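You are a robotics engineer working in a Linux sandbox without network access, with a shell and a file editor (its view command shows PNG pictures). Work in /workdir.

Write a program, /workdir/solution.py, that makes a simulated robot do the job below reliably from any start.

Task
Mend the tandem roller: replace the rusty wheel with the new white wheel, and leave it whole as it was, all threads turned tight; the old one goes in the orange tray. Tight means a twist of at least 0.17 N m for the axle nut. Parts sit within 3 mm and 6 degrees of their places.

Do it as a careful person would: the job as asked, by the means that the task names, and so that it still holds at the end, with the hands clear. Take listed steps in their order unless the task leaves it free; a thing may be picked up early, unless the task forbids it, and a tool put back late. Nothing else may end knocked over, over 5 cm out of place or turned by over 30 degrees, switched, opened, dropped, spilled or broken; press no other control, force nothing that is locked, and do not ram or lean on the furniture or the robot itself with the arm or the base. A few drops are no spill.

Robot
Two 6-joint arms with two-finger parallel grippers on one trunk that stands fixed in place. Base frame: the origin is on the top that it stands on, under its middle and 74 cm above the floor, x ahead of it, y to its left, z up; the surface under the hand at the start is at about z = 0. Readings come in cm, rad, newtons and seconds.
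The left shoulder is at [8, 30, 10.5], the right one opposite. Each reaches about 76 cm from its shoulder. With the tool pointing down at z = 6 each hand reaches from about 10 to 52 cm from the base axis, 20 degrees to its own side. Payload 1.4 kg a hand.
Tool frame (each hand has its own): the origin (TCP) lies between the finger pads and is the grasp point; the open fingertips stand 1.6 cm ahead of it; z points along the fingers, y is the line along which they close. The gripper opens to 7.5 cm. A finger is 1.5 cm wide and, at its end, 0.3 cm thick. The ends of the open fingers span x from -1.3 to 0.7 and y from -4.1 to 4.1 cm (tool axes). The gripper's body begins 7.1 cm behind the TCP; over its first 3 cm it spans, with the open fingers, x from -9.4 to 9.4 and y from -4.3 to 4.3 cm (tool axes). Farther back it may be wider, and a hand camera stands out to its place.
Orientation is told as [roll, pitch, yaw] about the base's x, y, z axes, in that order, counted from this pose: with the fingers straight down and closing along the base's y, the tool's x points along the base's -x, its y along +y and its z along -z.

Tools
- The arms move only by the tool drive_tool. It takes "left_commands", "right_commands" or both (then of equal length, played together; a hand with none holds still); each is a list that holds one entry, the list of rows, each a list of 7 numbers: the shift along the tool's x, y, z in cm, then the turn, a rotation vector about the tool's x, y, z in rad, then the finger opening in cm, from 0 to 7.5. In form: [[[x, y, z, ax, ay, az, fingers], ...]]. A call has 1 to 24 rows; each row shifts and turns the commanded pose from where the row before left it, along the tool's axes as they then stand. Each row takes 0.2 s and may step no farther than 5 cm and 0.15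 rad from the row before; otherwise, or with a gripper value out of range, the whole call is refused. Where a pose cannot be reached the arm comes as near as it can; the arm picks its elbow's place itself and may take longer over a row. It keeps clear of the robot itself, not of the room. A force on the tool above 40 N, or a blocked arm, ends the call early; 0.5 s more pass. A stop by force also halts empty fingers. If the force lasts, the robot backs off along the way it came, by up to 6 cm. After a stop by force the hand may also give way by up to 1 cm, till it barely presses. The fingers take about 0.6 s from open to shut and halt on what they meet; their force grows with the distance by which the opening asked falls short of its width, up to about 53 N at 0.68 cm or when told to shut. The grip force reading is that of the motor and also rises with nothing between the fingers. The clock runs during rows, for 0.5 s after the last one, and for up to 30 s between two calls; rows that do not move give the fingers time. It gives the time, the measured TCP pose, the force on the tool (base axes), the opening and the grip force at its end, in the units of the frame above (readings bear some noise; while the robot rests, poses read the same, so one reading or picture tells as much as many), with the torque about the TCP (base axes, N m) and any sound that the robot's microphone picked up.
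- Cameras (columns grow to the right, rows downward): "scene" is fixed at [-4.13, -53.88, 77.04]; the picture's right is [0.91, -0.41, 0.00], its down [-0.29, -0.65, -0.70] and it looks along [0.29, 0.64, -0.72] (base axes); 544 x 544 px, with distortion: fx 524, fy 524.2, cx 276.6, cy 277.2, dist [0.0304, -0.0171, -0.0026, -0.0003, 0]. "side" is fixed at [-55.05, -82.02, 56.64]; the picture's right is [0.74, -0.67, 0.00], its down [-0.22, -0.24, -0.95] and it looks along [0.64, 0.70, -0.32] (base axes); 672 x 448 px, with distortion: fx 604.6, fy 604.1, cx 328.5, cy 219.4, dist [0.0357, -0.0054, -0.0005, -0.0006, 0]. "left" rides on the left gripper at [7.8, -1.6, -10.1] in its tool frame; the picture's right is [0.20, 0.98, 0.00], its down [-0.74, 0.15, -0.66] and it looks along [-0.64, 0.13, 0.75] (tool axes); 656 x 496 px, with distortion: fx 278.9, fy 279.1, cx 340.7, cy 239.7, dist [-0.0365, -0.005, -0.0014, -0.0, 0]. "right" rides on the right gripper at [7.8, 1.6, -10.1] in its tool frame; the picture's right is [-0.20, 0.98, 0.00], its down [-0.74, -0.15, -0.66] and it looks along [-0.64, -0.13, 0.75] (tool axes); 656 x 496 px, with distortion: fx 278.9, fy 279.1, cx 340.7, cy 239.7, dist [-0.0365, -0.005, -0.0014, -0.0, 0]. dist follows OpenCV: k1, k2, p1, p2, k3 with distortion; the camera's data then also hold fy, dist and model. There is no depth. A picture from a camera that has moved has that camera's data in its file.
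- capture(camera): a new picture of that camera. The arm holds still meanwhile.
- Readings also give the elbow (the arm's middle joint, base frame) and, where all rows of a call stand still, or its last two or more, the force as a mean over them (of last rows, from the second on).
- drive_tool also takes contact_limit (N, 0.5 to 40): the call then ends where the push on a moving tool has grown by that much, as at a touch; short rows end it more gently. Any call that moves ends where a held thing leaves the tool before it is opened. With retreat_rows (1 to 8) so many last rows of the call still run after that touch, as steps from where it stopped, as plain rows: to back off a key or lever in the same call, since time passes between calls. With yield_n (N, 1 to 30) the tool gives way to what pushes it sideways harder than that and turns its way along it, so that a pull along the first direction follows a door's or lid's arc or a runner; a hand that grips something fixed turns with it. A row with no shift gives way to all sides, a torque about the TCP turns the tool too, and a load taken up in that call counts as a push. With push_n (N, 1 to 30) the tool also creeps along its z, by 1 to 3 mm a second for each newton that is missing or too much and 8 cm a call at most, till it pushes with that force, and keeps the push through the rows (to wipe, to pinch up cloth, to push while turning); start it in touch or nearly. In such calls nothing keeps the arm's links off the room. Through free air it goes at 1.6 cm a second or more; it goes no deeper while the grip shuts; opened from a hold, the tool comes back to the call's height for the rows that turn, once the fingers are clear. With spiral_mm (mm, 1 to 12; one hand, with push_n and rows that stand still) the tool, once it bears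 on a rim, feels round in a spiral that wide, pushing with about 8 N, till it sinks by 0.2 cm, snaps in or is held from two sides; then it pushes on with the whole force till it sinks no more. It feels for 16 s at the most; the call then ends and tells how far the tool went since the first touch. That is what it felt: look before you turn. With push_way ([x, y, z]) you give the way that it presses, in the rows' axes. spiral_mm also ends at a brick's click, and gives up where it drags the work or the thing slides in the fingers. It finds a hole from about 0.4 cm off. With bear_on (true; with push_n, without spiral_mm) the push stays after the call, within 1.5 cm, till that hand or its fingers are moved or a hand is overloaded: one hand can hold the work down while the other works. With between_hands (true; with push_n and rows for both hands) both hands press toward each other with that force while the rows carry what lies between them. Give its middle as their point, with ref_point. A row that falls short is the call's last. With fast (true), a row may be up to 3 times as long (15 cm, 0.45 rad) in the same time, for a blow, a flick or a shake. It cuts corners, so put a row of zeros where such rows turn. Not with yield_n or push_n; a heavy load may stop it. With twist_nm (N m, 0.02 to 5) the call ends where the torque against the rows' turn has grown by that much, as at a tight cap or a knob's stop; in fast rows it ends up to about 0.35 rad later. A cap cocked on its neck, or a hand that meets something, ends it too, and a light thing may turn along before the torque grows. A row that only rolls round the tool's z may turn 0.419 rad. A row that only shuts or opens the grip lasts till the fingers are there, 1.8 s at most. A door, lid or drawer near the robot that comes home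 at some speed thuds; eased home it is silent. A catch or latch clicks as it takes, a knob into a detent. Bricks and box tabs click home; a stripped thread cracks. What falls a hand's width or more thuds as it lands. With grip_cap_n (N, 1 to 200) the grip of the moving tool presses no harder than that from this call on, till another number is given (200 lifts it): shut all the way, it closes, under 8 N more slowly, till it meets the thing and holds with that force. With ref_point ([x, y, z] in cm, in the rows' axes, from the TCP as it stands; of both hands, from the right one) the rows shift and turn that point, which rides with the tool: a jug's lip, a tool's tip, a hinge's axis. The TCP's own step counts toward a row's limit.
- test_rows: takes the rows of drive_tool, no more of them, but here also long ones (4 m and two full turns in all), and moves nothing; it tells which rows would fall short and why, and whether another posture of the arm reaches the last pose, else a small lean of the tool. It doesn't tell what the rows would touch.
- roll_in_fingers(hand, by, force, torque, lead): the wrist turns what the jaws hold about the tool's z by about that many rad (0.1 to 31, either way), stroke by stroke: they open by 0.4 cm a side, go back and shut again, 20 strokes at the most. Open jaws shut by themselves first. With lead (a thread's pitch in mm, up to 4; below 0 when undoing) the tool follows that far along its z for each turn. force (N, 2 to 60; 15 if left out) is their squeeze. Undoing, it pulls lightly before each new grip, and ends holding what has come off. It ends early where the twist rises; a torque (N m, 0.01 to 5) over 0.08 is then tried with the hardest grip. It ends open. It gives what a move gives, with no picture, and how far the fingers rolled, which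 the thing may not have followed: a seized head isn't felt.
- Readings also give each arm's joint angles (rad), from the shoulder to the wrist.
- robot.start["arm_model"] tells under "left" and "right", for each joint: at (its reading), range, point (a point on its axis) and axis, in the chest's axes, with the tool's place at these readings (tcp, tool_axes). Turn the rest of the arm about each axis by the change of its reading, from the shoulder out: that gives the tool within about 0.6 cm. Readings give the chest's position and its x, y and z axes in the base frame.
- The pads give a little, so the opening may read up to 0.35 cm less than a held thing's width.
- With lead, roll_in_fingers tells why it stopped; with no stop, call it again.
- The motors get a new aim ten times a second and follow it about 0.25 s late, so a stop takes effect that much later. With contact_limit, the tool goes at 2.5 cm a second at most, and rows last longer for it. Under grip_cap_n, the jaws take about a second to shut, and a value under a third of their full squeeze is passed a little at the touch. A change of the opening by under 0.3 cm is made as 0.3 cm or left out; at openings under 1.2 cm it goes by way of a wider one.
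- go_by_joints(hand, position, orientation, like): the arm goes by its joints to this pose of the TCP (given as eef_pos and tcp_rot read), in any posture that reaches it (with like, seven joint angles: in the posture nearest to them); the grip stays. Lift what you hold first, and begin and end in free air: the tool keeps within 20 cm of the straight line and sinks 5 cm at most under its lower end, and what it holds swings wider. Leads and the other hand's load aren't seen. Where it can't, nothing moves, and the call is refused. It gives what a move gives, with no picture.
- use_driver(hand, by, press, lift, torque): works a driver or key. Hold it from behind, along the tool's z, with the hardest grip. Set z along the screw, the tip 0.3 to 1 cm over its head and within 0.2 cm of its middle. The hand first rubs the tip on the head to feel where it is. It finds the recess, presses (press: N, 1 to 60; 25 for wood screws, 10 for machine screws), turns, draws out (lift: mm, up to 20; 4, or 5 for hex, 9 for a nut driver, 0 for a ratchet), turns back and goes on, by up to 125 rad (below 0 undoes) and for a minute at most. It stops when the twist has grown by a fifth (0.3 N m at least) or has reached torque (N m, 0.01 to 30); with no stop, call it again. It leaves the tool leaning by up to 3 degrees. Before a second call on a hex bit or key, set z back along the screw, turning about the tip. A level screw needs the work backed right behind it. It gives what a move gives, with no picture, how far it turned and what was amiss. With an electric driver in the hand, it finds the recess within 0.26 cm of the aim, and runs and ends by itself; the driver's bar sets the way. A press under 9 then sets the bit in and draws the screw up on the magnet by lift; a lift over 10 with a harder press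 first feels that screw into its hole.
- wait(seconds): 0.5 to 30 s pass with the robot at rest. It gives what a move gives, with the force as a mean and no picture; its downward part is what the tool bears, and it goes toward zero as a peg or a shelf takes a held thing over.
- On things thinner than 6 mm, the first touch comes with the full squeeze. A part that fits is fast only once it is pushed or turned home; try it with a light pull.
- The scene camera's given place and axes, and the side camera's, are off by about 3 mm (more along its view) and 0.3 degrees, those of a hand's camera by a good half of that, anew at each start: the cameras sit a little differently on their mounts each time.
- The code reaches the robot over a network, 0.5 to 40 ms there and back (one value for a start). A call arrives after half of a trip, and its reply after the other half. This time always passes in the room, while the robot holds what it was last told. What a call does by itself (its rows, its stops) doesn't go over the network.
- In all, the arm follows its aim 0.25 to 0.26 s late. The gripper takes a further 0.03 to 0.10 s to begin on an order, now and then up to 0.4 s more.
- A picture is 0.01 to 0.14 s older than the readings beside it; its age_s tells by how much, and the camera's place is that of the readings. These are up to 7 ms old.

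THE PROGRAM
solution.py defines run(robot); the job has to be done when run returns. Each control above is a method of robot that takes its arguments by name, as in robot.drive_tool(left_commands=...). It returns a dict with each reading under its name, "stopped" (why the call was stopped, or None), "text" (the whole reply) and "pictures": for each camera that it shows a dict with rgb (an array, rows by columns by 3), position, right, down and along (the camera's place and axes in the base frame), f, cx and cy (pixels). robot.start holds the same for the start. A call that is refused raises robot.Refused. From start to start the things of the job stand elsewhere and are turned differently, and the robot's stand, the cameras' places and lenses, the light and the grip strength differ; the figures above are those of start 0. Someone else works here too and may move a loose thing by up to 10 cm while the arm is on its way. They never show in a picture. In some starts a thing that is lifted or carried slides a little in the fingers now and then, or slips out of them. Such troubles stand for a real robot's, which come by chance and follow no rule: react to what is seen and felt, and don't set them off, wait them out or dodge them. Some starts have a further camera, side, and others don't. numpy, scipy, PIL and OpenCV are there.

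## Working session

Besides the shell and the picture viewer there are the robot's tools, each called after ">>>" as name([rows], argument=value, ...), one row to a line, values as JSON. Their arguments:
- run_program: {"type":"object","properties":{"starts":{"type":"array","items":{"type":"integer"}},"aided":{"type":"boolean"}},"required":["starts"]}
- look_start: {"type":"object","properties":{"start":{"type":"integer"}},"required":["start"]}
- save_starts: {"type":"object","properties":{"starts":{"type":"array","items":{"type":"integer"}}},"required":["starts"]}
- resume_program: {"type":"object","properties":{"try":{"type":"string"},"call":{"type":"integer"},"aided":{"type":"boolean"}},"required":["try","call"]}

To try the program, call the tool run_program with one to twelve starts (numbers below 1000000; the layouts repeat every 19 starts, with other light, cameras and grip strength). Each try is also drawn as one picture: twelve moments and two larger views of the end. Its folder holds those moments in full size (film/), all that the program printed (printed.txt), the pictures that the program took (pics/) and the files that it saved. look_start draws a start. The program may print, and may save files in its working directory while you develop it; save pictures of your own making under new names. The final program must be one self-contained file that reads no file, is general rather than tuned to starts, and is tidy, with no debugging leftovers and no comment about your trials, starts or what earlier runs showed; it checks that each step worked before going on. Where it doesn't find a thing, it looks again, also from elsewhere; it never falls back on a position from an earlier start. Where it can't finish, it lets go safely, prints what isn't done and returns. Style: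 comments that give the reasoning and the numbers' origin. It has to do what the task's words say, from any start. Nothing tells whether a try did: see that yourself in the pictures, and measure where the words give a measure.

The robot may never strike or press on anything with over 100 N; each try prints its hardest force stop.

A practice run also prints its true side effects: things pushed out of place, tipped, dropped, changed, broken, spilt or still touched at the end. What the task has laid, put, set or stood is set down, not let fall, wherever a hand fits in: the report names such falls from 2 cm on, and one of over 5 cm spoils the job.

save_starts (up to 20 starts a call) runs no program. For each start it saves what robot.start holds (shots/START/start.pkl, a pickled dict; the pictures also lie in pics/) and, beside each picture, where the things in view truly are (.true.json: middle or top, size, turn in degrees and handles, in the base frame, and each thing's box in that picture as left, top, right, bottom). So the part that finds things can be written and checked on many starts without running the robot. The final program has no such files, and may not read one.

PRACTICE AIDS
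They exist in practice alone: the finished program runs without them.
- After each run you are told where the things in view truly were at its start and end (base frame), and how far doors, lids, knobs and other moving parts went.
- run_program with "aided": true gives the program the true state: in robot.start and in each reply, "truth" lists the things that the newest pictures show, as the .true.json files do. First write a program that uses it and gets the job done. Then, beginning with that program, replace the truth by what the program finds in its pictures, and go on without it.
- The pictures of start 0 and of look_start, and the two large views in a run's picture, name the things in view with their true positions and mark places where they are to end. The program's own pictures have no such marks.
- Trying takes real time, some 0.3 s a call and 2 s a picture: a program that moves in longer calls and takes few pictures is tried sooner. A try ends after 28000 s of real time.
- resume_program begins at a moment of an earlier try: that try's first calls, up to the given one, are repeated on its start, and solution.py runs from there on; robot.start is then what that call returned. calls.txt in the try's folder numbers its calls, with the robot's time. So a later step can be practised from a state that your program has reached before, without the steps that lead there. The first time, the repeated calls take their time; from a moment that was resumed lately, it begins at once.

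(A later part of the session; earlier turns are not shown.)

```bash
cd /workdir && sed -n 1,380p src/p/5_job.py
```

```text
# ----------------------------------------------------------------------------------------- the job

CLEAR = 1.2  # hand and load pass this high over things: twice what the arm strays, yet a part that slips falls little
HEADINGS = np.arange(24) * np.pi / 12
LEAN = 0.65  # the most that the hand can pitch with its fingertips on the table: its body is then 1.2 cm above it
TIGHT = 0.26  # N m beyond friction: half as much again as asked, and under half of what the grip can pass


def hold(part, yaw, pitch):
    """The part's pose in a hand that has taken it at this yaw and pitch."""
    return (Pose(part.tips, pointing_down(yaw, pitch)) * Pose(-TIPS * Z)).inv


def upright(part):
    """Level, or leaning no more than the hand can follow. Sideways, as for the plate, the hand's body is slimmer."""
    return part.pose.R[2, 2] > np.cos(LEAN if part.round else 0.95)


class Job:
    def __init__(self, robot):
        self.robot = robot
        self.arms = [Arm(robot, side) for side in ("left", "right")]
        self.busy = None  # the arm that is away from home
        self.roller, self.tray, self.plate = Roller(), Tray(), Plate()
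        self.nuts = [Nut(), Nut()]
        self.kept, self.rusty, self.spare = Wheel("white"), Wheel("rust"), Wheel("white")
        self.things = [Stand(), self.roller, self.tray, self.plate, self.kept, self.rusty, self.spare] + self.nuts
        self.cameras = {name: picture["position"] for name, picture in robot.start["pictures"].items()}
        self.tables = {}  # the table's colour in each fixed camera
        self.rusty_side = None
        for arm in self.arms:  # at the start the open fingers stand out against the bare table
            arm.capture()

    # Keeping clear of things.

    def standing(self, skip=()):
        held = [arm.part for arm in self.arms]
        return [thing for thing in self.things if thing.pose is not None and thing not in [*skip, *held]]

    def ground(self, points, margin, skip=()):
        """The height of whatever stands within margin of each point."""
        heights = np.zeros(points.shape[:-1])
        for thing in self.standing(skip):
            local = level(thing.pose.p, thing.pose.yaw).inv(points)
            for solid in thing.solids:
                top = thing.pose.p[2] + solid.top + (solid.radius + solid.half.max()) * np.sin(thing.pose.tilt)
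                heights = np.where(solid.distance(local) < margin, np.maximum(heights, top), heights)
        return heights

    def safe_height(self, arm, pose):
        """The TCP's height, no less than that of pose, at which the hand and its load are clear there."""
        points = pose(np.vstack([*fingers(arm.opening), Z * TIPS, BODY, arm.held(arm.part.hull) if arm.part else BODY]))
        # The robot itself keeps clear of its own trunk and feet.
        return pose.p[2] + max(0.0, (self.ground(points, 1.0, self.things[:1]) + CLEAR - points[:, 2]).max())

    def rise(self, arm, height):
        """Straight up. Friction and the load may hold the arm back, so it goes again till it is there."""
        start = arm.pose
        for extra in (0.0, 0.3, 0.6):
            if arm.pose.p[2] < height - 0.3:
                arm.travel(start.moved(Z * (height + extra - start.p[2])))
        if arm.pose.p[2] < height - 0.6:
            raise Trouble(f"the {arm.side} hand is held down")

    def go(self, arm, goal, opening=None):
        """Straight up till clear, then over whatever is in the way to the lowest clear pose above goal."""
        if self.busy is not arm:
            self.park()
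            arm.anchor()
        self.busy, arm.goal = arm, goal
        self.rise(arm, self.safe_height(arm, arm.pose))
        arm.opening = opening or arm.opening
        goal = goal.moved(Z * (self.safe_height(arm, goal) - goal.p[2]))
        poses = [arm.pose] + arm.between(arm.pose, goal, 2.0)
        if poses[0].apart(goal) > 1:  # ramps, not steps: the lagging arm cuts corners
            needs = np.array([self.safe_height(arm, pose) for pose in poses])
            if arm.part is None and poses[0].apart(goal) > 4:  # over the tray's rim, in case it has been moved
                needs = np.maximum(needs, 3 + CLEAR + TIPS)
            heights = [(needs - 0.5 * np.array([pose.apart(other) for other in poses])).max() for pose in poses]
            self.rise(arm, heights[0] - 0.3)
            poses = [pose.moved(Z * (height - pose.p[2])) for pose, height in zip(poses, heights)]
            poses += arm.between(poses[-1], goal, 1.0)
        arm.follow(poses[1:])

    def park(self):
        if self.busy:
            self.go(self.busy, self.busy.home)
            self.busy = None

    # Looking.

    def overview(self, camera="scene"):
        view = View(self.robot.capture(camera=camera)["pictures"][camera])
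        for points in self.arms[0].links() + self.arms[1].links():
            view.blank(view.pose.inv(points), 1)
        view.table = self.tables.setdefault(camera, view.table_colour())
        return view

    def look(self, arm):
        """A picture from the hand; if the roller is in it, the arm's model is corrected by it."""
        view = arm.capture()
        free = view.free.copy()
        if arm.part:
            view.blank(arm.mount.inv(arm.held(arm.part.hull)))
        # Till a few sightings have settled the model, a new posture may put the camera far off.
        for lost in [False] * bool(arm.fixes) + [True] * (len(arm.fixes) < 5):
            fit = view.fit = fit_camera(view, self.roller, lost)
            view.gauged = fit.share > (0.7 if lost else 0.6) and fit.count >= (60 if lost else 30)
            if view.gauged:
                arm.fix(fit.pose * arm.mount.inv)
                view.pose, arm.table = fit.pose, view.table
                break
        view.free = free
        return view

    def nearest_arm(self, point):
        return min(self.arms, key=lambda arm: np.linalg.norm(arm.pivots[0] - point) - 3 * (arm is self.busy))

    def vantage(self, arm, point, height, twist=0.0, short=3.0):
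        """A pose short of point from which the hand's camera, which looks ahead, sees it; within easy reach."""
        bearing = np.clip(arm.bearing(point), -1.25, 1.25)  # farther round, the hand would meet the trunk
        out = np.clip(np.hypot(*(point - arm.pivots[0])[:2]) - short, 21, 38)
        return Pose(arm.pivots[0] * (1, 1, 0) + turn(Z * bearing) @ (out, 0, height), pointing_down(bearing + twist))

    def gauge(self, arm):
        """An arm's first look at the roller, from well above, since till then it may be 2 cm off."""
        for twist in (0, 0.6, -0.6):
            if not arm.fixes:
                self.go(arm, self.vantage(arm, self.roller.pose.p, 10, twist))
                self.look(arm)
        if not arm.fixes:
            raise Trouble(f"the {arm.side} camera does not find the roller")

    def lookouts(self):
        """Pictures of the table from ever more places. An arm that swings also uncovers what it hid."""
        yield self.overview()
        if self.busy:
            self.park()
            yield self.overview()
        if "side" in self.cameras:
            yield self.overview("side")
        for arm in sorted(self.arms, key=lambda arm: np.linalg.norm(arm.pivots[0] - self.cameras["scene"])):
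            for inward in (0.7, 1.25, 0.15, -0.4):
                ahead = turn(-Z * inward * np.sign(arm.pivots[0][1])) @ X * 24
                self.go(arm, self.vantage(arm, arm.pivots[0] + ahead, 14), 7.5)
                yield self.look(arm) if self.roller.pose else arm.capture()
                yield self.overview()

    def beyond(self, points):
        """How far points lie behind the studs. The leaflet, with pictures of the parts, may stand from 8 cm on."""
        return points[..., 0] - self.roller.pose.p[0]

    def leads(self, view, thing, heights=(0.0, 1.4, 3.4)):
        """Sightings of the thing, on the table or on the roller's levels, that are not a known twin of it.

        Another job's parts lie on a board past the tray, from 35 cm beside the roller on.
        """
        twins = [other for other in self.standing([thing]) if other.name == thing.name]
        leads = []
        for height in heights[:1 if thing is self.tray else 3]:
            for pose in sightings(view, thing, height):
                under = np.zeros(1) if thing is self.tray else self.ground(pose(thing.hull), 0.0, [thing])
                lowest = under.min() if thing.lost else under.max()  # a fallen thing may lean on something
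                if (lowest - 1 < height < under.max() + 1 and self.beyond(pose.p) < 14
                        and abs(pose.p[1] - self.roller.pose.p[1]) < 35
                        and all(solid.distance(pose.p) > 1 for solid in Stand.solids)
                        and all(pose.apart(twin.pose) > thing.extent * 1.4 for twin in twins)):
                    leads.append(pose)
        return leads

    def clearance(self, part, pose):
        """How far the part at pose is above what would bear it. A loose thing may lie over it as well as under it."""
        points, loose = pose(part.hull), [self.plate, self.kept, self.rusty, self.spare] + self.nuts
        return np.clip(0, *((points[:, 2] - self.ground(points, 0.0, skip)).min() for skip in ([part], loose)))

    def could_rest(self, part, pose):
        """It must lie on something, and at a slant only where that is uneven."""
        uneven = np.ptp(self.ground(pose(part.hull), 0.4, [part])) > 0
        return abs(self.clearance(part, pose)) < 0.8 and (uneven or np.sin(2 * pose.tilt) < 0.35)

    def recognise(self, view, thing, guesses, fallen=False):
        """The best fit of the thing near one of the guesses in a hand's picture, or None."""
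        reaches = (30, 20, 12, 8, 4, 3, 2) if thing is self.tray else (10, 6, 4, 3, 2, 2)
        spread = (1.0, 1.0, 0.5, 0.25, 0.25, 0.1) if fallen else (1.0, 1.0, 0.3, 0.03, 0.03, 0.1)
        fits = [fit_thing(view, thing, guess, spread, reaches=reaches) for guess in guesses]
        self.last = max(fits, key=lambda fit: fit.share * (fit.count >= 22), default=None)
        return best_of(fit for fit in fits if fit.share > 0.6 and fit.count >= 22
                       and likeness(view, thing, fit.pose) > (0.15 if fallen else 0.4)  # on edge it mirrors the table
                       and (not fallen or self.could_rest(thing, fit.pose)))

    def pinpoint(self, view, thing):
        """Updates the thing's pose from a hand's picture, also if it has moved or fallen over. Tells if it is there."""
        best = self.recognise(view, thing, [thing.pose], thing.pose.tilt > 0.1)
        if best is None or best.share < 0.85 or thing.lost:
            guesses = [level(thing.pose(thing.middle), thing.pose.yaw) * Pose(-thing.middle)]
            guesses += sorted(self.leads(view, thing), key=thing.pose.apart)[:4]
            slides = [0.0]
            if thing is self.plate:  # from afar it looks the same turned round or slid, and merges with the wheels
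                guesses += [guess * level((1.4, 0, 0), np.pi) for guess in guesses] + [self.roller.seat(0, PLATE_SEAT)]
                slides = np.linspace(-1.5, 1.5, 7)
            best = best_of([best, self.recognise(view, thing, [g * Pose(Y * y) for g in guesses for y in slides])])
            if best is None or best.share < (0.9 if thing.lost else 0.75):
                poses = [pose for guess in guesses for pose in tumbles(view, thing, guess)]
                fallen = self.recognise(view, thing, poses, fallen=True)
                if fallen and fallen.share > max(0.65, best.share + 5 / best.count if best else 0):  # five edges more
                    best = fallen
        if best is None:
            return False
        pose = best.pose
        if pose.R[2, 2] < 0 and isinstance(thing, Wheel):  # both its faces are alike
            pose = pose * Pose(2 * thing.middle, turn(X * np.pi))
        thing.pose, thing.lost = level(pose.p, pose.yaw), False
        if pose.R[2, 2] < np.cos(0.1):  # its size tells its distance poorly, but it must rest on something
            sight = (view.pose.p - pose.p) / (view.pose.p - pose.p)[2]
            thing.pose = pose.moved(-sight * np.clip(self.clearance(thing, pose), -0.5, 0.5))
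        return True

    def inspect(self, thing):
        """Pinpoints the thing from a distance, at need from a second side; the hand stays short of the leaflet."""
        arm = self.nearest_arm(thing.pose.p)
        self.gauge(arm)
        for twist in (0.0, 0.6)[:1 + thing.lost]:
            self.go(arm, self.vantage(arm, thing.pose.p, 9, twist, max(3.0, self.beyond(thing.pose.p))), 7.5)
            if self.pinpoint(self.look(arm), thing):
                return True
        return False

    def search(self, thing, confirm):
        """Tries where the thing was last seen, then each sighting in ever more pictures, till confirm holds."""
        found, last, tried = thing.pose is not None and confirm(), thing.pose, []
        for view in () if found else self.lookouts():
            for thing.lost in (False, True):
                leads = self.leads(view, thing)
                for lead in (sorted(leads, key=last.apart) if last else leads)[:3]:
                    if all(lead.apart(other) > 2.5 for other in tried):
                        thing.pose, thing.lost = lead, True
                        tried.append(lead)
                        found = confirm()
                        if found:
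                            return found
        if not found:
            thing.pose = None
            raise Trouble(f"the {thing.name} is not to be found")
        return found

    # Choosing how to hold a part and where to put it.

    def merit(self, arm, part, tool, lift=1.0):
        """How well the arm can have its open hand round the part at tool and that much higher; 0 or less if not."""
        twist = abs(wrap(tool.yaw - arm.bearing(tool.p)))
        if twist > 2.1:
            return -1.0
        points = tool(np.vstack([*fingers(part.width + part.play), BODY]))
        gaps = sum((self.ground(points, margin, [part]) < points[:, 2] + 0.15).all() for margin in (0.15, 0.5, 1.0))
        room = min(arm.room(tool), arm.room(tool.moved(Z * lift)), 0.2) - 0.04 if gaps else -1.0
        mishaps = sum(tool.apart(other) < 3 and abs(wrap(tool.yaw - other.yaw)) < 0.7 for other in arm.mishaps)
        # Fingers that do not close level would graze a leaning part on their way down.
        ease = 0.5 ** mishaps * (1 - abs(tool.R[2, 1])) ** 2
        return (room + 0.05 * gaps - 0.02 * twist) * ease if room > 0 else room

    def best_hold(self, arm, part, held, pose):
        """(merit, tool pose): the best way for the arm to have the part at pose."""
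        # The part must go straight up and down past a stud or the tray's rim.
        lift = STUD_TOP + 1.0 - pose.p[2] if self.on_stud(part, pose) or self.tray.holds(pose) else 1.0
        tools = [pose * level((0, 0, 0), spin) * held.inv for spin in (HEADINGS if part.round else [0])]
        return max(((self.merit(arm, part, tool, lift), tool) for tool in tools), key=lambda option: option[0])

    def on_stud(self, part, pose):
        hole = pose(Y * STUD_Y) if part is self.plate else pose.p
        return any(np.hypot(*(self.roller.seat(side, 0).p - hole)[:2]) < 0.5 for side in (-1, 1))

    def plan(self, part, places):
        """(arm, held): a hand and a hold that serve at all the places, or None. Upright holds come first."""
        options = []
        for pitch in (0, -0.25, 0.25):
            for yaw in [0] if part.round else [-np.pi / 2, np.pi / 2]:
                held = hold(part, yaw, pitch)
                for arm in self.arms:
                    merit = min(self.best_hold(arm, part, held, place)[0] for place in places)
                    if merit > 0:
                        options.append((merit + 0.04 * (arm is self.busy) - 0.2 * abs(pitch), arm, held))
            if any(option[0] > 0.1 for option in options):
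                break
        return max(options, key=lambda option: option[0])[1:] if options else None

    def free_spot(self, part, usable):
        """The nearest usable place for the part where fresh pictures show bare table all round it."""
        views = [self.overview()] + ([self.look(self.busy)] if self.busy and self.busy.fixes else [])
        bare = np.any([seen & masks["table"] for masks, seen in (view.colours(TABLE) for view in views)], 0)
        bare = cv2.medianBlur(bare.astype(np.uint8), 5)
        empty = self.ground(TABLE, 0.5, [part]) == 0
        places = [p for p in TABLE[::6, ::6][empty[::6, ::6]]
                  if np.hypot(*p[:2]) > 14 and all(np.hypot(*(p - arm.pivots[0])[:2]) > 18 for arm in self.arms)]
        spots = [level(p, self.roller.pose.yaw + yaw) for yaw in ([0] if part.round else [0, -1, 1]) for p in places]
        spots = sorted((spot for spot in spots if self.beyond(spot(part.hull)).max() < 4.5),
                       key=lambda spot: part.pose.apart(spot) + 12 * abs(spot.yaw - self.roller.pose.yaw))
        for mask in (empty * bare, empty):  # if the arms hide too much, what is known of the table must do
            space = cv2.distanceTransform(np.pad(mask.astype(np.uint8), 1), cv2.DIST_L2, 5)[1:-1, 1:-1] * STEP
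            for spot in spots:
                cells = (spot(part.hull) - TABLE[0, 0])[None, :, 1::-1] / STEP
                if View.sample(space, cells).min() > 2.2 and usable(spot):
                    return spot
        raise Trouble(f"there is no free place for the {part.name}")

    # Picking and placing.

    def approach(self, part, target):
        """Brings a hand over the part and sees it there. Gives (arm, held), or None if it is not there."""
        if (part.lost or self.beyond(part.pose.p) > 5) and not self.inspect(part):  # it may be the leaflet's picture
            return None
        for _ in range(4):
            before, steep = part.pose, not upright(part)
            stance = level(before(part.middle)) if steep else before
            plan = (target and self.plan(part, [stance, target])) or self.plan(part, [stance])
            if plan is None or (steep and not part.round):
                part.lost = True  # another look may tell otherwise
                raise Trouble(f"no hand can take the {part.name} as it lies")
            arm, held = plan
            self.gauge(arm)
            self.go(arm, self.best_hold(arm, part, held, stance)[1], part.width + part.play)
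            if not self.pinpoint(self.look(arm), part):
                arm.mishaps.append(arm.goal)
                return None
            same = before.apart(part.pose) < 0.8 and (part.round or abs(wrap(before.yaw - part.pose.yaw)) < 0.1)
            if same and (self.best_hold(arm, part, held, part.pose)[0] > 0 if upright(part) else steep):
                return plan
        return None

    def take(self, part, target):
        for _ in range(5):
            arm, held = self.search(part, lambda: self.approach(part, target))
            if upright(part):
                self.lower_onto(arm, self.best_hold(arm, part, held, part.pose)[1], Z if part.round else part.pose.R[:, 2])
                arm.jaws(max(0, part.width - 1))  # 0.7 short of the width gives the full squeeze
                self.lift(arm, part, held)
                return arm
            self.roll_over(part)
        raise Trouble(f"the {part.name} does not come upright")

    def roll_over(self, part):
        """Turns a round part that stands on edge or on its head toward upright.

        It is taken across its level diameter and set down with the hand pitched, past the angle from which it
        tips over by itself. From its head that takes a pitch each way, and gets it only as far as its edge.
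        """
        middle, axis = part.pose(part.middle), part.pose.R[:, 2]
        tips = middle + Z * max(-0.4, self.ground(middle, 0.0, [part]) + 0.6 - middle[2])
        ways = [(np.arctan2(axis[1], axis[0]) + half, 0) for half in (0, np.pi)]
        if axis[2] < -0.8:
            ways = [(yaw, pitch) for yaw in HEADINGS for pitch in (-LEAN, 0, LEAN)]
        options = [(arm, Pose(tips, pointing_down(*way)) * Pose(-TIPS * Z)) for arm in self.arms for way in ways]
        arm, tool = max(options, key=lambda option: self.merit(option[0], part, option[1]) * (0.1 + option[1].tilt))
        if self.merit(arm, part, tool) <= 0:
            raise Trouble(f"the fingers do not fit round the fallen {part.name}")
        self.gauge(arm)
        self.go(arm, tool, part.width + part.play)
        self.lower_onto(arm, tool)
        arm.jaws(part.width - 1)
        arm.part, arm.held = part, arm.pose.inv * part.pose
        self.check_grip(arm)
        pitch = max((-LEAN, LEAN), key=lambda pitch: (pointing_down(0, pitch) @ arm.held.R)[2, 2])

        def landing(spot):
            poses = [Pose(spot.p, pointing_down(yaw, pitch) @ arm.held.R) * Pose(-part.middle) for yaw in HEADINGS]
            tools = [pose.moved(-Z * pose(part.hull)[:, 2].min()) * arm.held.inv for pose in poses]
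            return max(((self.merit(arm, part, tool, 3.0), tool) for tool in tools), key=lambda option: option[0])

        tool = landing(self.free_spot(part, lambda spot: landing(spot)[0] > 0.2))[1]
        self.go(arm, tool)
        arm.travel(tool.moved(-0.1 * Z), 0.5, free=False)
        self.let_go(arm)
        part.lost = True

    def lower_onto(self, arm, tool, axis=Z):
        """Brings the open hand down along the axis to the pose tool."""
        over = tool.moved(axis / axis[2] * (arm.pose.p[2] - tool.p[2]))
        if arm.pose.apart(over) > 0.25 or abs(wrap(arm.pose.yaw - tool.yaw)) > 0.1:
            arm.travel(over)
        arm.travel(tool, 0.7)
        if arm.pose.p[2] > tool.p[2] + 0.7 or arm.settle(tool, within=(0.2, 0.12, 0.025, 0.05), tries=6) > 3:
```

```bash
cd /workdir && sed -n 380,800p src/p/5_job.py
```

```text
        if arm.pose.p[2] > tool.p[2] + 0.7 or arm.settle(tool, within=(0.2, 0.12, 0.025, 0.05), tries=6) > 3:
            raise Trouble("the fingers met something on their way down")

    def lift(self, arm, part, held):
        """Raises the part just gripped till a picture shows it clear of all that is round it."""
        lay = arm.pose.inv(part.pose(part.tips))  # the pads centre and square it; along them it stays as it lay
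        arm.part, arm.held = part, held.moved((lay - held(part.tips)) * (1, 0, 1))
        self.check_grip(arm)
        for _ in range(3):
            self.rise(arm, self.safe_height(arm, arm.pose))
            self.measure(arm)
            if self.safe_height(arm, arm.pose) < arm.pose.p[2] + CLEAR / 2:
                return
        raise Trouble(f"the {part.name} does not come up with the hand")

    def check_grip(self, arm):
        if not arm.grips(arm.part):
            raise Trouble(f"the {arm.part.name} is not between the fingers")

    def measure(self, arm):
        """Looks how the part sits in the fingers now. It can slide along the pads and swivel between them."""
        self.check_grip(arm)
        view, part = self.look(arm), arm.part
        if part.round:
            view.free = view.whole  # these hide the fingers, not the other way round
        tool = arm.pose
        fits = []
        for shift, swivel in [(0, 0), (0.5, 0), (-0.4, 0), (0, 0.3), (0, -0.3), (0.5, 0.3), (0.5, -0.3)]:
            if not fits or fits[-1].share < 0.75:
                guess = tool * Pose(Z * (TIPS + shift), turn(Y * swivel)) * Pose(-Z * TIPS) * arm.held
                fits.append(fit_thing(view, part, guess, (0.3, 0.05, 0.3, 0.01, 0.1, 0.01), tool.R))
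        fit = self.last = max(fits, key=lambda fit: fit.share)
        if fit.share < 0.55:
            raise Trouble(f"the {part.name} does not sit in the fingers as it should")
        arm.held, part.pose = tool.inv * fit.pose, fit.pose

    def carry(self, arm, target):
        """Takes the held part to just above target; gives target turned as the hand will set it down."""
        merit, tool = self.best_hold(arm, arm.part, arm.held, target)
        if merit <= 0:
            raise Trouble(f"the {arm.part.name} cannot be set down as it is held")
        self.go(arm, tool)
        target = tool * arm.held
        self.measure(arm)
        return target

    def put(self, arm, target):
        """Sets the held part down at target and checks by a fresh picture that it lies there."""
        part = arm.part
        if self.tray.holds(target):  # the tray is loose: see from above its rim that it is still there
            self.carry(arm, target.moved(Z * 4))
            if not self.pinpoint(self.look(arm), self.tray):
                self.tray.pose = None
                raise Trouble("the tray has gone")
            target = self.tray.seat()
        target = self.carry(arm, target)
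        if self.on_stud(part, target):
            self.feed(arm, target)
        for push in (0.2, 0.5, 0.8):  # each 0.1 cm too deep presses with about 2 N
            arm.travel(target.moved(-push * Z) * arm.held.inv, 0.5, free=False)
            self.check_grip(arm)
            if (arm.pose * arm.held).p[2] < target.p[2] + 0.25:
                break
        self.let_go(arm)
        if not self.lies_at(arm, part, target):
            part.lost = True
            raise Trouble(f"the {part.name} does not lie where it was put")

    def let_go(self, arm):
        part, pose = arm.part, arm.pose * arm.held
        arm.jaws(part.width + part.play)
        part.pose, arm.part = level(pose(part.middle), pose.yaw) * Pose(-part.middle), None
        self.rise(arm, self.safe_height(arm, arm.pose))

    def feed(self, arm, target):
        """Lowers the held part over its stud in short steps, with a picture after each.

        The arm strays up to 0.3 cm in a descent, twice what the chamfers take up. So where the part stalls, on
        the stud's tip or on its shoulder, it is stirred under a light push, in a spiral that closes on the stud.
        The push itself bends the arm aside, so each spiral is aimed off by what the last one missed.
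        """
        part, stir, lead = arm.part, 0.0, np.zeros(3)
        holes = np.outer((-1, 1) if part is self.plate else (0,), Y * STUD_Y)
        entry = target.moved(Z * (STUD_TOP + 0.25 - target.p[2]))
        arm.travel(entry * arm.held.inv, 0.5)
        for _ in range(3):
            arm.settle(entry * arm.held.inv, arm.held.p, (0.09, 0.15, 0.015, 0.015 if part is self.plate else 0.1), 5)
            self.measure(arm)
            if np.abs(part.pose(holes) - entry(holes))[:, :2].max() < 0.12:
                break
        for _ in range(12):
            left, aside = part.pose(holes)[:, 2].max() - target.p[2], (part.pose.p - target.p) * (1, 1, 0)
            if left < (0.2 if stir > 0.3 else 0.1) and np.linalg.norm(aside) < 0.25:  # heights are seen to 0.1 cm
                return
            lead = np.clip(lead - aside, -0.6, 0.6) * bool(stir)
            goal = target.moved(lead + Z * max(left - (0.4 if stir else 0.7), -0.3)) * arm.held.inv
            spiral = [goal.moved(stir * s * turn(Z * s * 5 * np.pi) @ X) for s in np.linspace(1, 0, 20)]
            arm.follow(arm.between(arm.pose, goal, 0.25) + spiral * bool(stir), free=False)
            self.measure(arm)
            sunk = left - (part.pose(holes)[:, 2].max() - target.p[2])
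            stir = 0.0 if sunk > 0.3 else min(stir + 0.3, 0.6)
        raise Trouble(f"the {part.name} does not go on the stud")

    def lies_at(self, arm, part, target):
        if not self.pinpoint(self.look(arm), part):
            return False
        if not self.on_stud(part, target):
            return self.tray.holds(part.pose) == self.tray.holds(target)
        if self.on_stud(part, part.pose) and abs(part.pose.p[2] - target.p[2]) < 0.25 and part.pose.tilt < 0.1:
            part.pose = target
            return True
        return False

    def recover(self, arm):
        """After a mishap: sets down what is still held, or notes where it may have fallen, and lifts the hand."""
        arm.anchor()
        part = arm.part
        if part is None:
            arm.jaws(min(max(arm.opening, arm.width + 1.2, 2.5), 7.5))
            return self.rise(arm, self.safe_height(arm, arm.pose))
        part.pose = arm.pose * arm.held
        if arm.grips(part):
            with suppress(Trouble):
                spot = self.free_spot(part, lambda spot: self.best_hold(arm, part, arm.held, spot)[0] > 0)
                self.go(arm, self.best_hold(arm, part, arm.held, spot)[1])
            with suppress(Trouble):  # wherever it has got to, down till it stands
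                arm.travel(arm.pose.moved(-Z * (self.clearance(part, arm.pose * arm.held) + 0.2)), 0.5, free=False)
        self.let_go(arm)
        part.pose, part.lost = part.pose.moved(-Z * self.clearance(part, part.pose)), True

    def persist(self, step, *args):
        """Does a step, starting it afresh after each mishap. Either way the hands end empty."""
        for tries_left in range(5, -1, -1):
            try:
                return step(*args)
            except Trouble as trouble:
                print(f"Trouble: {trouble}.")
                if self.busy:
                    self.busy.mishaps.append(self.busy.goal)
                    with suppress(Trouble):
                        self.recover(self.busy)
                if not tries_left:
                    raise

    def move(self, part, target):
        """Takes the part to target, by way of the table if no one hand reaches both places."""
        for _ in range(3):
            arm = self.take(part, target)
            direct = self.best_hold(arm, part, arm.held, target)[0] > 0
            goal = target if direct else self.free_spot(part, lambda spot: (
                self.best_hold(arm, part, arm.held, spot)[0] > 0 and self.plan(part, [spot, target])))
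            self.put(arm, goal)
            if direct:
                return
        raise Trouble(f"the {part.name} cannot be brought to its place")

    def set_aside(self, arm):
        part = arm.part
        spot = self.free_spot(part, lambda spot: self.best_hold(arm, part, arm.held, spot)[0] > 0.15)
        self.put(arm, spot)

    # The nuts. The last joint turns a little over half a turn, so they are turned stroke by stroke.

    def stroke_range(self, nut):
        """(arm, low, high): the arm that can swing farthest round the nut, and between which yaws.

        Far out the wrist cannot bend enough for an upright hand, so the nut may be gripped at a slant.
        """
        options = []
        for arm in self.arms:
            far = np.hypot(*(nut.pose.p - arm.pivots[0])[:2])
            for nut.pitch in (0.0, -0.12):
                run = []
                for yaw in arm.bearing(nut.pose.p) + np.arange(-2.2, 2.2, 0.05):
                    run = run + [yaw] if arm.room(self.nut_grip(nut, yaw).moved(Z)) > 0.09 else []
                    if run:
                        options.append((run[-1] - run[0] - 0.03 * far + 5 * nut.pitch, nut.pitch, arm, run[0], run[-1]))
        if not options:
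            raise Trouble("no hand reaches the nut")
        _, nut.pitch, *best = max(options, key=lambda option: option[0])
        return best

    def nut_grip(self, nut, yaw):
        """The fingertips stay 0.4 cm off the plate, more than the arm strays in a swing."""
        return level((*nut.pose.p[:2], max(nut.pose.p[2], NUT_SEAT + 0.1)), yaw) * hold(nut, 0, nut.pitch).inv

    def nut_height(self, arm, nut):
        """Sees how far the nut is up its stud; None if it is not there."""
        view = self.look(arm)
        fit = self.last = fit_thing(view, nut, nut.pose, (0.2, 0.2, 0.4, 0.01, 0.01, 0.01))
        if fit.share < 0.6 or likeness(view, nut, fit.pose) < 0.5:
            return None
        nut.pose = level((*nut.pose.p[:2], fit.pose.p[2]))
        return fit.pose.p[2]

    def threaded(self, nut, side):
        """Tells if the nut was last seen upright on its stud, and if so centres it there."""
        if nut.pose is None or nut.lost or nut.pose.apart(self.roller.seat(side, 0)) > 0.5 or nut.pose.R[2, 2] < 0.98:
            return False
        nut.pose = self.roller.seat(side, np.clip(nut.pose.p[2], NUT_SEAT, THREAD_START))
        return True

    def straddle(self, arm, nut, yaw):
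        """Sees that the nut is on its stud, at need from a second side, and comes down round it, fingers open."""
        self.gauge(arm)
        for heading in (yaw, arm.bearing(nut.pose.p)):
            self.go(arm, self.nut_grip(nut, heading), nut.width + nut.play)
            if self.nut_height(arm, nut) is not None:
                if heading != yaw:
                    self.go(arm, self.nut_grip(nut, yaw))
                    self.look(arm)
                return self.lower_onto(arm, self.nut_grip(nut, yaw))
        nut.lost = True
        raise Trouble("the nut is not to be seen on its stud")

    def swing_back(self, arm, nut, yaw):
        bearing = arm.bearing(nut.pose.p)
        now = bearing + wrap(arm.pose.yaw - bearing)
        arm.opening = nut.width + nut.play
        stop = arm.roll(self.nut_grip(nut, now), nut.pose.p, yaw - now, free=True)
        if stop or arm.settle(self.nut_grip(nut, yaw), within=(0.25, 0.18, 0.03, 0.2), tries=4) > 3:
            raise Trouble("the open fingers caught on something")

    def squared(self, arm, nut):
        """The pose into which the closing fingers pull the hand."""
        here = Pose(arm.pose.p, pointing_down(arm.pose.yaw, nut.pitch))
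        return here * Pose(Y * here.inv(nut.pose.p)[1])

    def unscrew(self, nut, side):
        """Turns the nut off its stud and lays it on the table."""
        if not self.threaded(nut, side):
            self.search(nut, lambda: self.approach(nut, None))
            if not self.threaded(nut, side):
                return self.clear_away(nut)
        arm, low, high = self.stroke_range(nut)
        self.straddle(arm, nut, low)
        gain = LEAD * (high - low) / (2 * np.pi)
        for stroke in range(int(3 * (THREAD_START - NUT_SEAT) / gain)):
            if stroke % 3 == 2:
                self.nut_height(arm, nut)
            start, arm.opening = self.squared(arm, nut), nut.width - 1
            # Once most of the thread is undone, each stroke ends with a pull: the hand rises if the nut is off.
            pull = 0.7 * (max(stroke * gain, nut.pose.p[2] - NUT_SEAT) > 0.35)
            stop = arm.roll(start, nut.pose.p, high - low, gain, pull)
            if stop or not arm.grips(nut):
                nut.lost = True
                raise Trouble("the fingers slid off the nut")
            # The arm itself gives by up to 0.3 cm, but a free nut that is let go above the stud's tip topples.
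            if pull and arm.pose.p[2] - start.p[2] > gain + 0.12:
                arm.travel(arm.pose.moved(Z * 0.8), free=False)
            risen = arm.pose.p[2] - start.p[2]
            if pull and risen > gain + 0.5:
                nut.pose = nut.pose.moved(Z * risen)
                self.lift(arm, nut, hold(nut, 0, nut.pitch))
                return self.set_aside(arm)
            nut.pose = nut.pose.moved(Z * gain * (nut.pose.p[2] < THREAD_START))
            self.swing_back(arm, nut, low)
        raise Trouble("the nut does not come off")

    def screw_on(self, nut, side):
        """Sets the nut on its stud, runs it down and tightens it."""
        if nut.pose is None or nut.lost:
            self.search(nut, lambda: self.approach(nut, None))
        if not self.threaded(nut, side):
            self.move(nut, self.roller.seat(side, THREAD_START))
        arm, low, high = self.stroke_range(nut)
        self.straddle(arm, nut, high)
        gain = LEAD * (high - low) / (2 * np.pi)
        for stroke in range(int(3 * (THREAD_START - NUT_SEAT) / gain)):
            start, arm.opening = self.squared(arm, nut), nut.width - 1
            push = 0.2 * (nut.pose.p[2] > THREAD_START - 0.15)  # till the thread has caught
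            # The stop comes up to 0.35 rad late, which adds about 0.25 N m: still less than the grip passes.
            stop = arm.roll(start.moved(-Z * push), nut.pose.p, low - high, -gain, twist_nm=0.12)
            if not arm.grips(nut):
                raise Trouble("the fingers slid off the nut")
            nut.pose = nut.pose.moved(-Z * gain * (not stop and nut.pose.p[2] > NUT_SEAT))
            self.swing_back(arm, nut, (low + high) / 2 + 0.5 if stop else high)
            if stop or stroke % 3 == 2:
                height = self.nut_height(arm, nut)
                if height is None:
                    raise Trouble("the nut is not to be seen on its stud")
                if stop and height < NUT_SEAT + 0.2 and self.tighten(arm, nut):
                    arm.jaws(nut.width + nut.play)
                    return self.rise(arm, self.safe_height(arm, arm.pose))
                if stop:
                    self.swing_back(arm, nut, high)
        raise Trouble("the nut does not come down tight")

    def tighten(self, arm, nut):
        """Turns in steps of 3 degrees (0.04 N m each on a seated nut) till the torque read says it is tight."""
        arm.roll(self.nut_grip(nut, arm.pose.yaw), nut.pose.p, -0.2, free=True)
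        friction = max(arm.torque, 0.03)  # what turning the open hand the same way reads
        start, torques = self.squared(arm, nut), [0.0]
        arm.jaws(nut.width - 1)
        for step in range(16):
            arm.roll(Pose(nut.pose.p, turn(-Z * 0.05 * step)) * start.moved(-nut.pose.p), nut.pose.p, -0.05)
            torques.append(arm.torque - friction)
            if min(torques[-2:]) > TIGHT:
                break
        self.torques = torques
        return sorted(torques)[-2] > TIGHT - 0.04 and arm.grips(nut)

    # The steps.

    def find_roller(self):
        for view in self.lookouts():
            # A fixed camera's tilt is known well, that of a hand's camera only to some degrees.
            sag, tilt, reaches = (0.5, 0.08, (12, 8, 5, 3, 2, 2)) if view.pose.p[2] < 40 else (1e-3, 1e-4, (5, 3, 2, 2))
            guesses = [guess * Pose(shift) * flip for guess in sightings(view, self.roller, 0.0)
                       for shift in grid(*[np.array([-0.8, 0, 0.8])] * 2).reshape(-1, 3) for flip in Roller.flips]
            fits = [fit_thing(view, self.roller, guess, (1, 1, sag, tilt, tilt, 0.05), reaches=reaches) for guess in guesses]
            best = self.last = best_of(fit for fit in fits if fit.share > 0.8 and fit.count > 50)  # a quarter of its outline
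            if best and self.confirm_roller(level(best.pose.p * (1, 1, 0), best.pose.yaw)):
                self.plate.pose = self.roller.seat(0, PLATE_SEAT)
                for side, nut, wheel in zip((-1, 1), self.nuts, (self.rusty, self.kept)):
                    nut.pose, wheel.pose = self.roller.seat(side, NUT_SEAT), self.roller.seat(side, WHEEL_SEAT)
                for thing in (self.tray, self.spare):
                    thing.pose = next(iter(self.leads(view, thing, [0.0])), None)
                return
        raise Trouble("the roller is not to be found")

    def confirm_roller(self, pose):
        """Its outline is nearly the same either way round; the nuts, seen from close by, tell which is right."""
        arm = self.nearest_arm(pose(Y * STUD_Y))
        self.go(arm, self.vantage(arm, pose.p, 10))
        view, options = arm.capture(), []
        read = view.pose
        for flip in Roller.flips:
            self.roller.pose, view.pose = pose * flip, read
            view.pose = fit_camera(view, self.roller, True).pose
            brass = min(likeness(view, Nut(), self.roller.seat(side, NUT_SEAT)) for side in (-1, 1))
            options.append((brass, self.roller.pose))
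        brass, pose = max(options, key=lambda option: option[0])
        self.roller.pose = pose if brass > 0.75 else None  # the wrong way round, a third of each nut is missed
        return self.roller.pose is not None

    def find_the_rest(self):
        """Before anything comes apart, and so that the hands can keep clear of them."""
        for thing in (self.tray, self.spare):
            if thing.pose is None:
                self.search(thing, lambda: self.inspect(thing))

    def clear_away(self, part):
        """Lays the part on the table, unless it is seen to lie there."""
        if part.pose is None or part.lost or part.pose.p[2] < 0.5:
            self.search(part, lambda: self.approach(part, None))
        if part.pose.p[2] > 0.5 or part.pose.tilt > 0.1:
            stance = level(part.pose.p, part.pose.yaw)  # the hand that takes it must have somewhere to put it
            self.set_aside(self.take(part, self.free_spot(part, lambda spot: self.plan(part, [stance, spot]))))

    def tell_wheels(self):
        """With the plate off, both wheels lie open to view."""
        for view in self.lookouts():
            rust = {side: likeness(view, self.rusty, self.roller.seat(side, WHEEL_SEAT)) for side in (-1, 1)}
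            side = max(rust, key=rust.get)
            if rust[side] > rust[-side] + 0.3:
                self.rusty_side = side
                self.rusty.pose, self.kept.pose = (self.roller.seat(s, WHEEL_SEAT) for s in (side, -side))
                return
        raise Trouble("the rusty wheel cannot be told from the good one")

    def discard_rusty(self):
        if self.rusty.lost:
            self.search(self.rusty, lambda: self.inspect(self.rusty))
        self.search(self.tray, lambda: self.inspect(self.tray))
        if not self.tray.holds(self.rusty.pose) or self.rusty.pose.tilt > 0.1:
            self.move(self.rusty, self.tray.seat())

    def fit_spare(self):
        self.move(self.spare, self.roller.seat(self.rusty_side, WHEEL_SEAT))

    def fit_plate(self):
        self.move(self.plate, self.roller.seat(0, PLATE_SEAT))

    def steps(self):
        return [("find the roller", self.find_roller),
                ("find the tray and the new wheel", self.find_the_rest),
                ("take the first nut off", self.unscrew, self.nuts[1], 1),
                ("take the second nut off", self.unscrew, self.nuts[0], -1),
                ("lift the side plate off", self.clear_away, self.plate),
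                ("tell which wheel is rusty", self.tell_wheels),
                ("put the rusty wheel in the tray", self.discard_rusty),
                ("put the new wheel on", self.fit_spare),
                ("put the side plate back", self.fit_plate),
                ("tighten the first nut", self.screw_on, self.nuts[1], 1),
                ("tighten the second nut", self.screw_on, self.nuts[0], -1)]


def run(robot):
    job = Job(robot)
    steps = job.steps()
    try:
        while steps:
            job.persist(*steps[0][1:])
            steps.pop(0)
        print("The roller is mended.")
    except Trouble as trouble:
        print(f"Stopped: {trouble}. Not done: {', '.join(step[0] for step in steps)}.")
    with suppress(Trouble):
        job.park()
```

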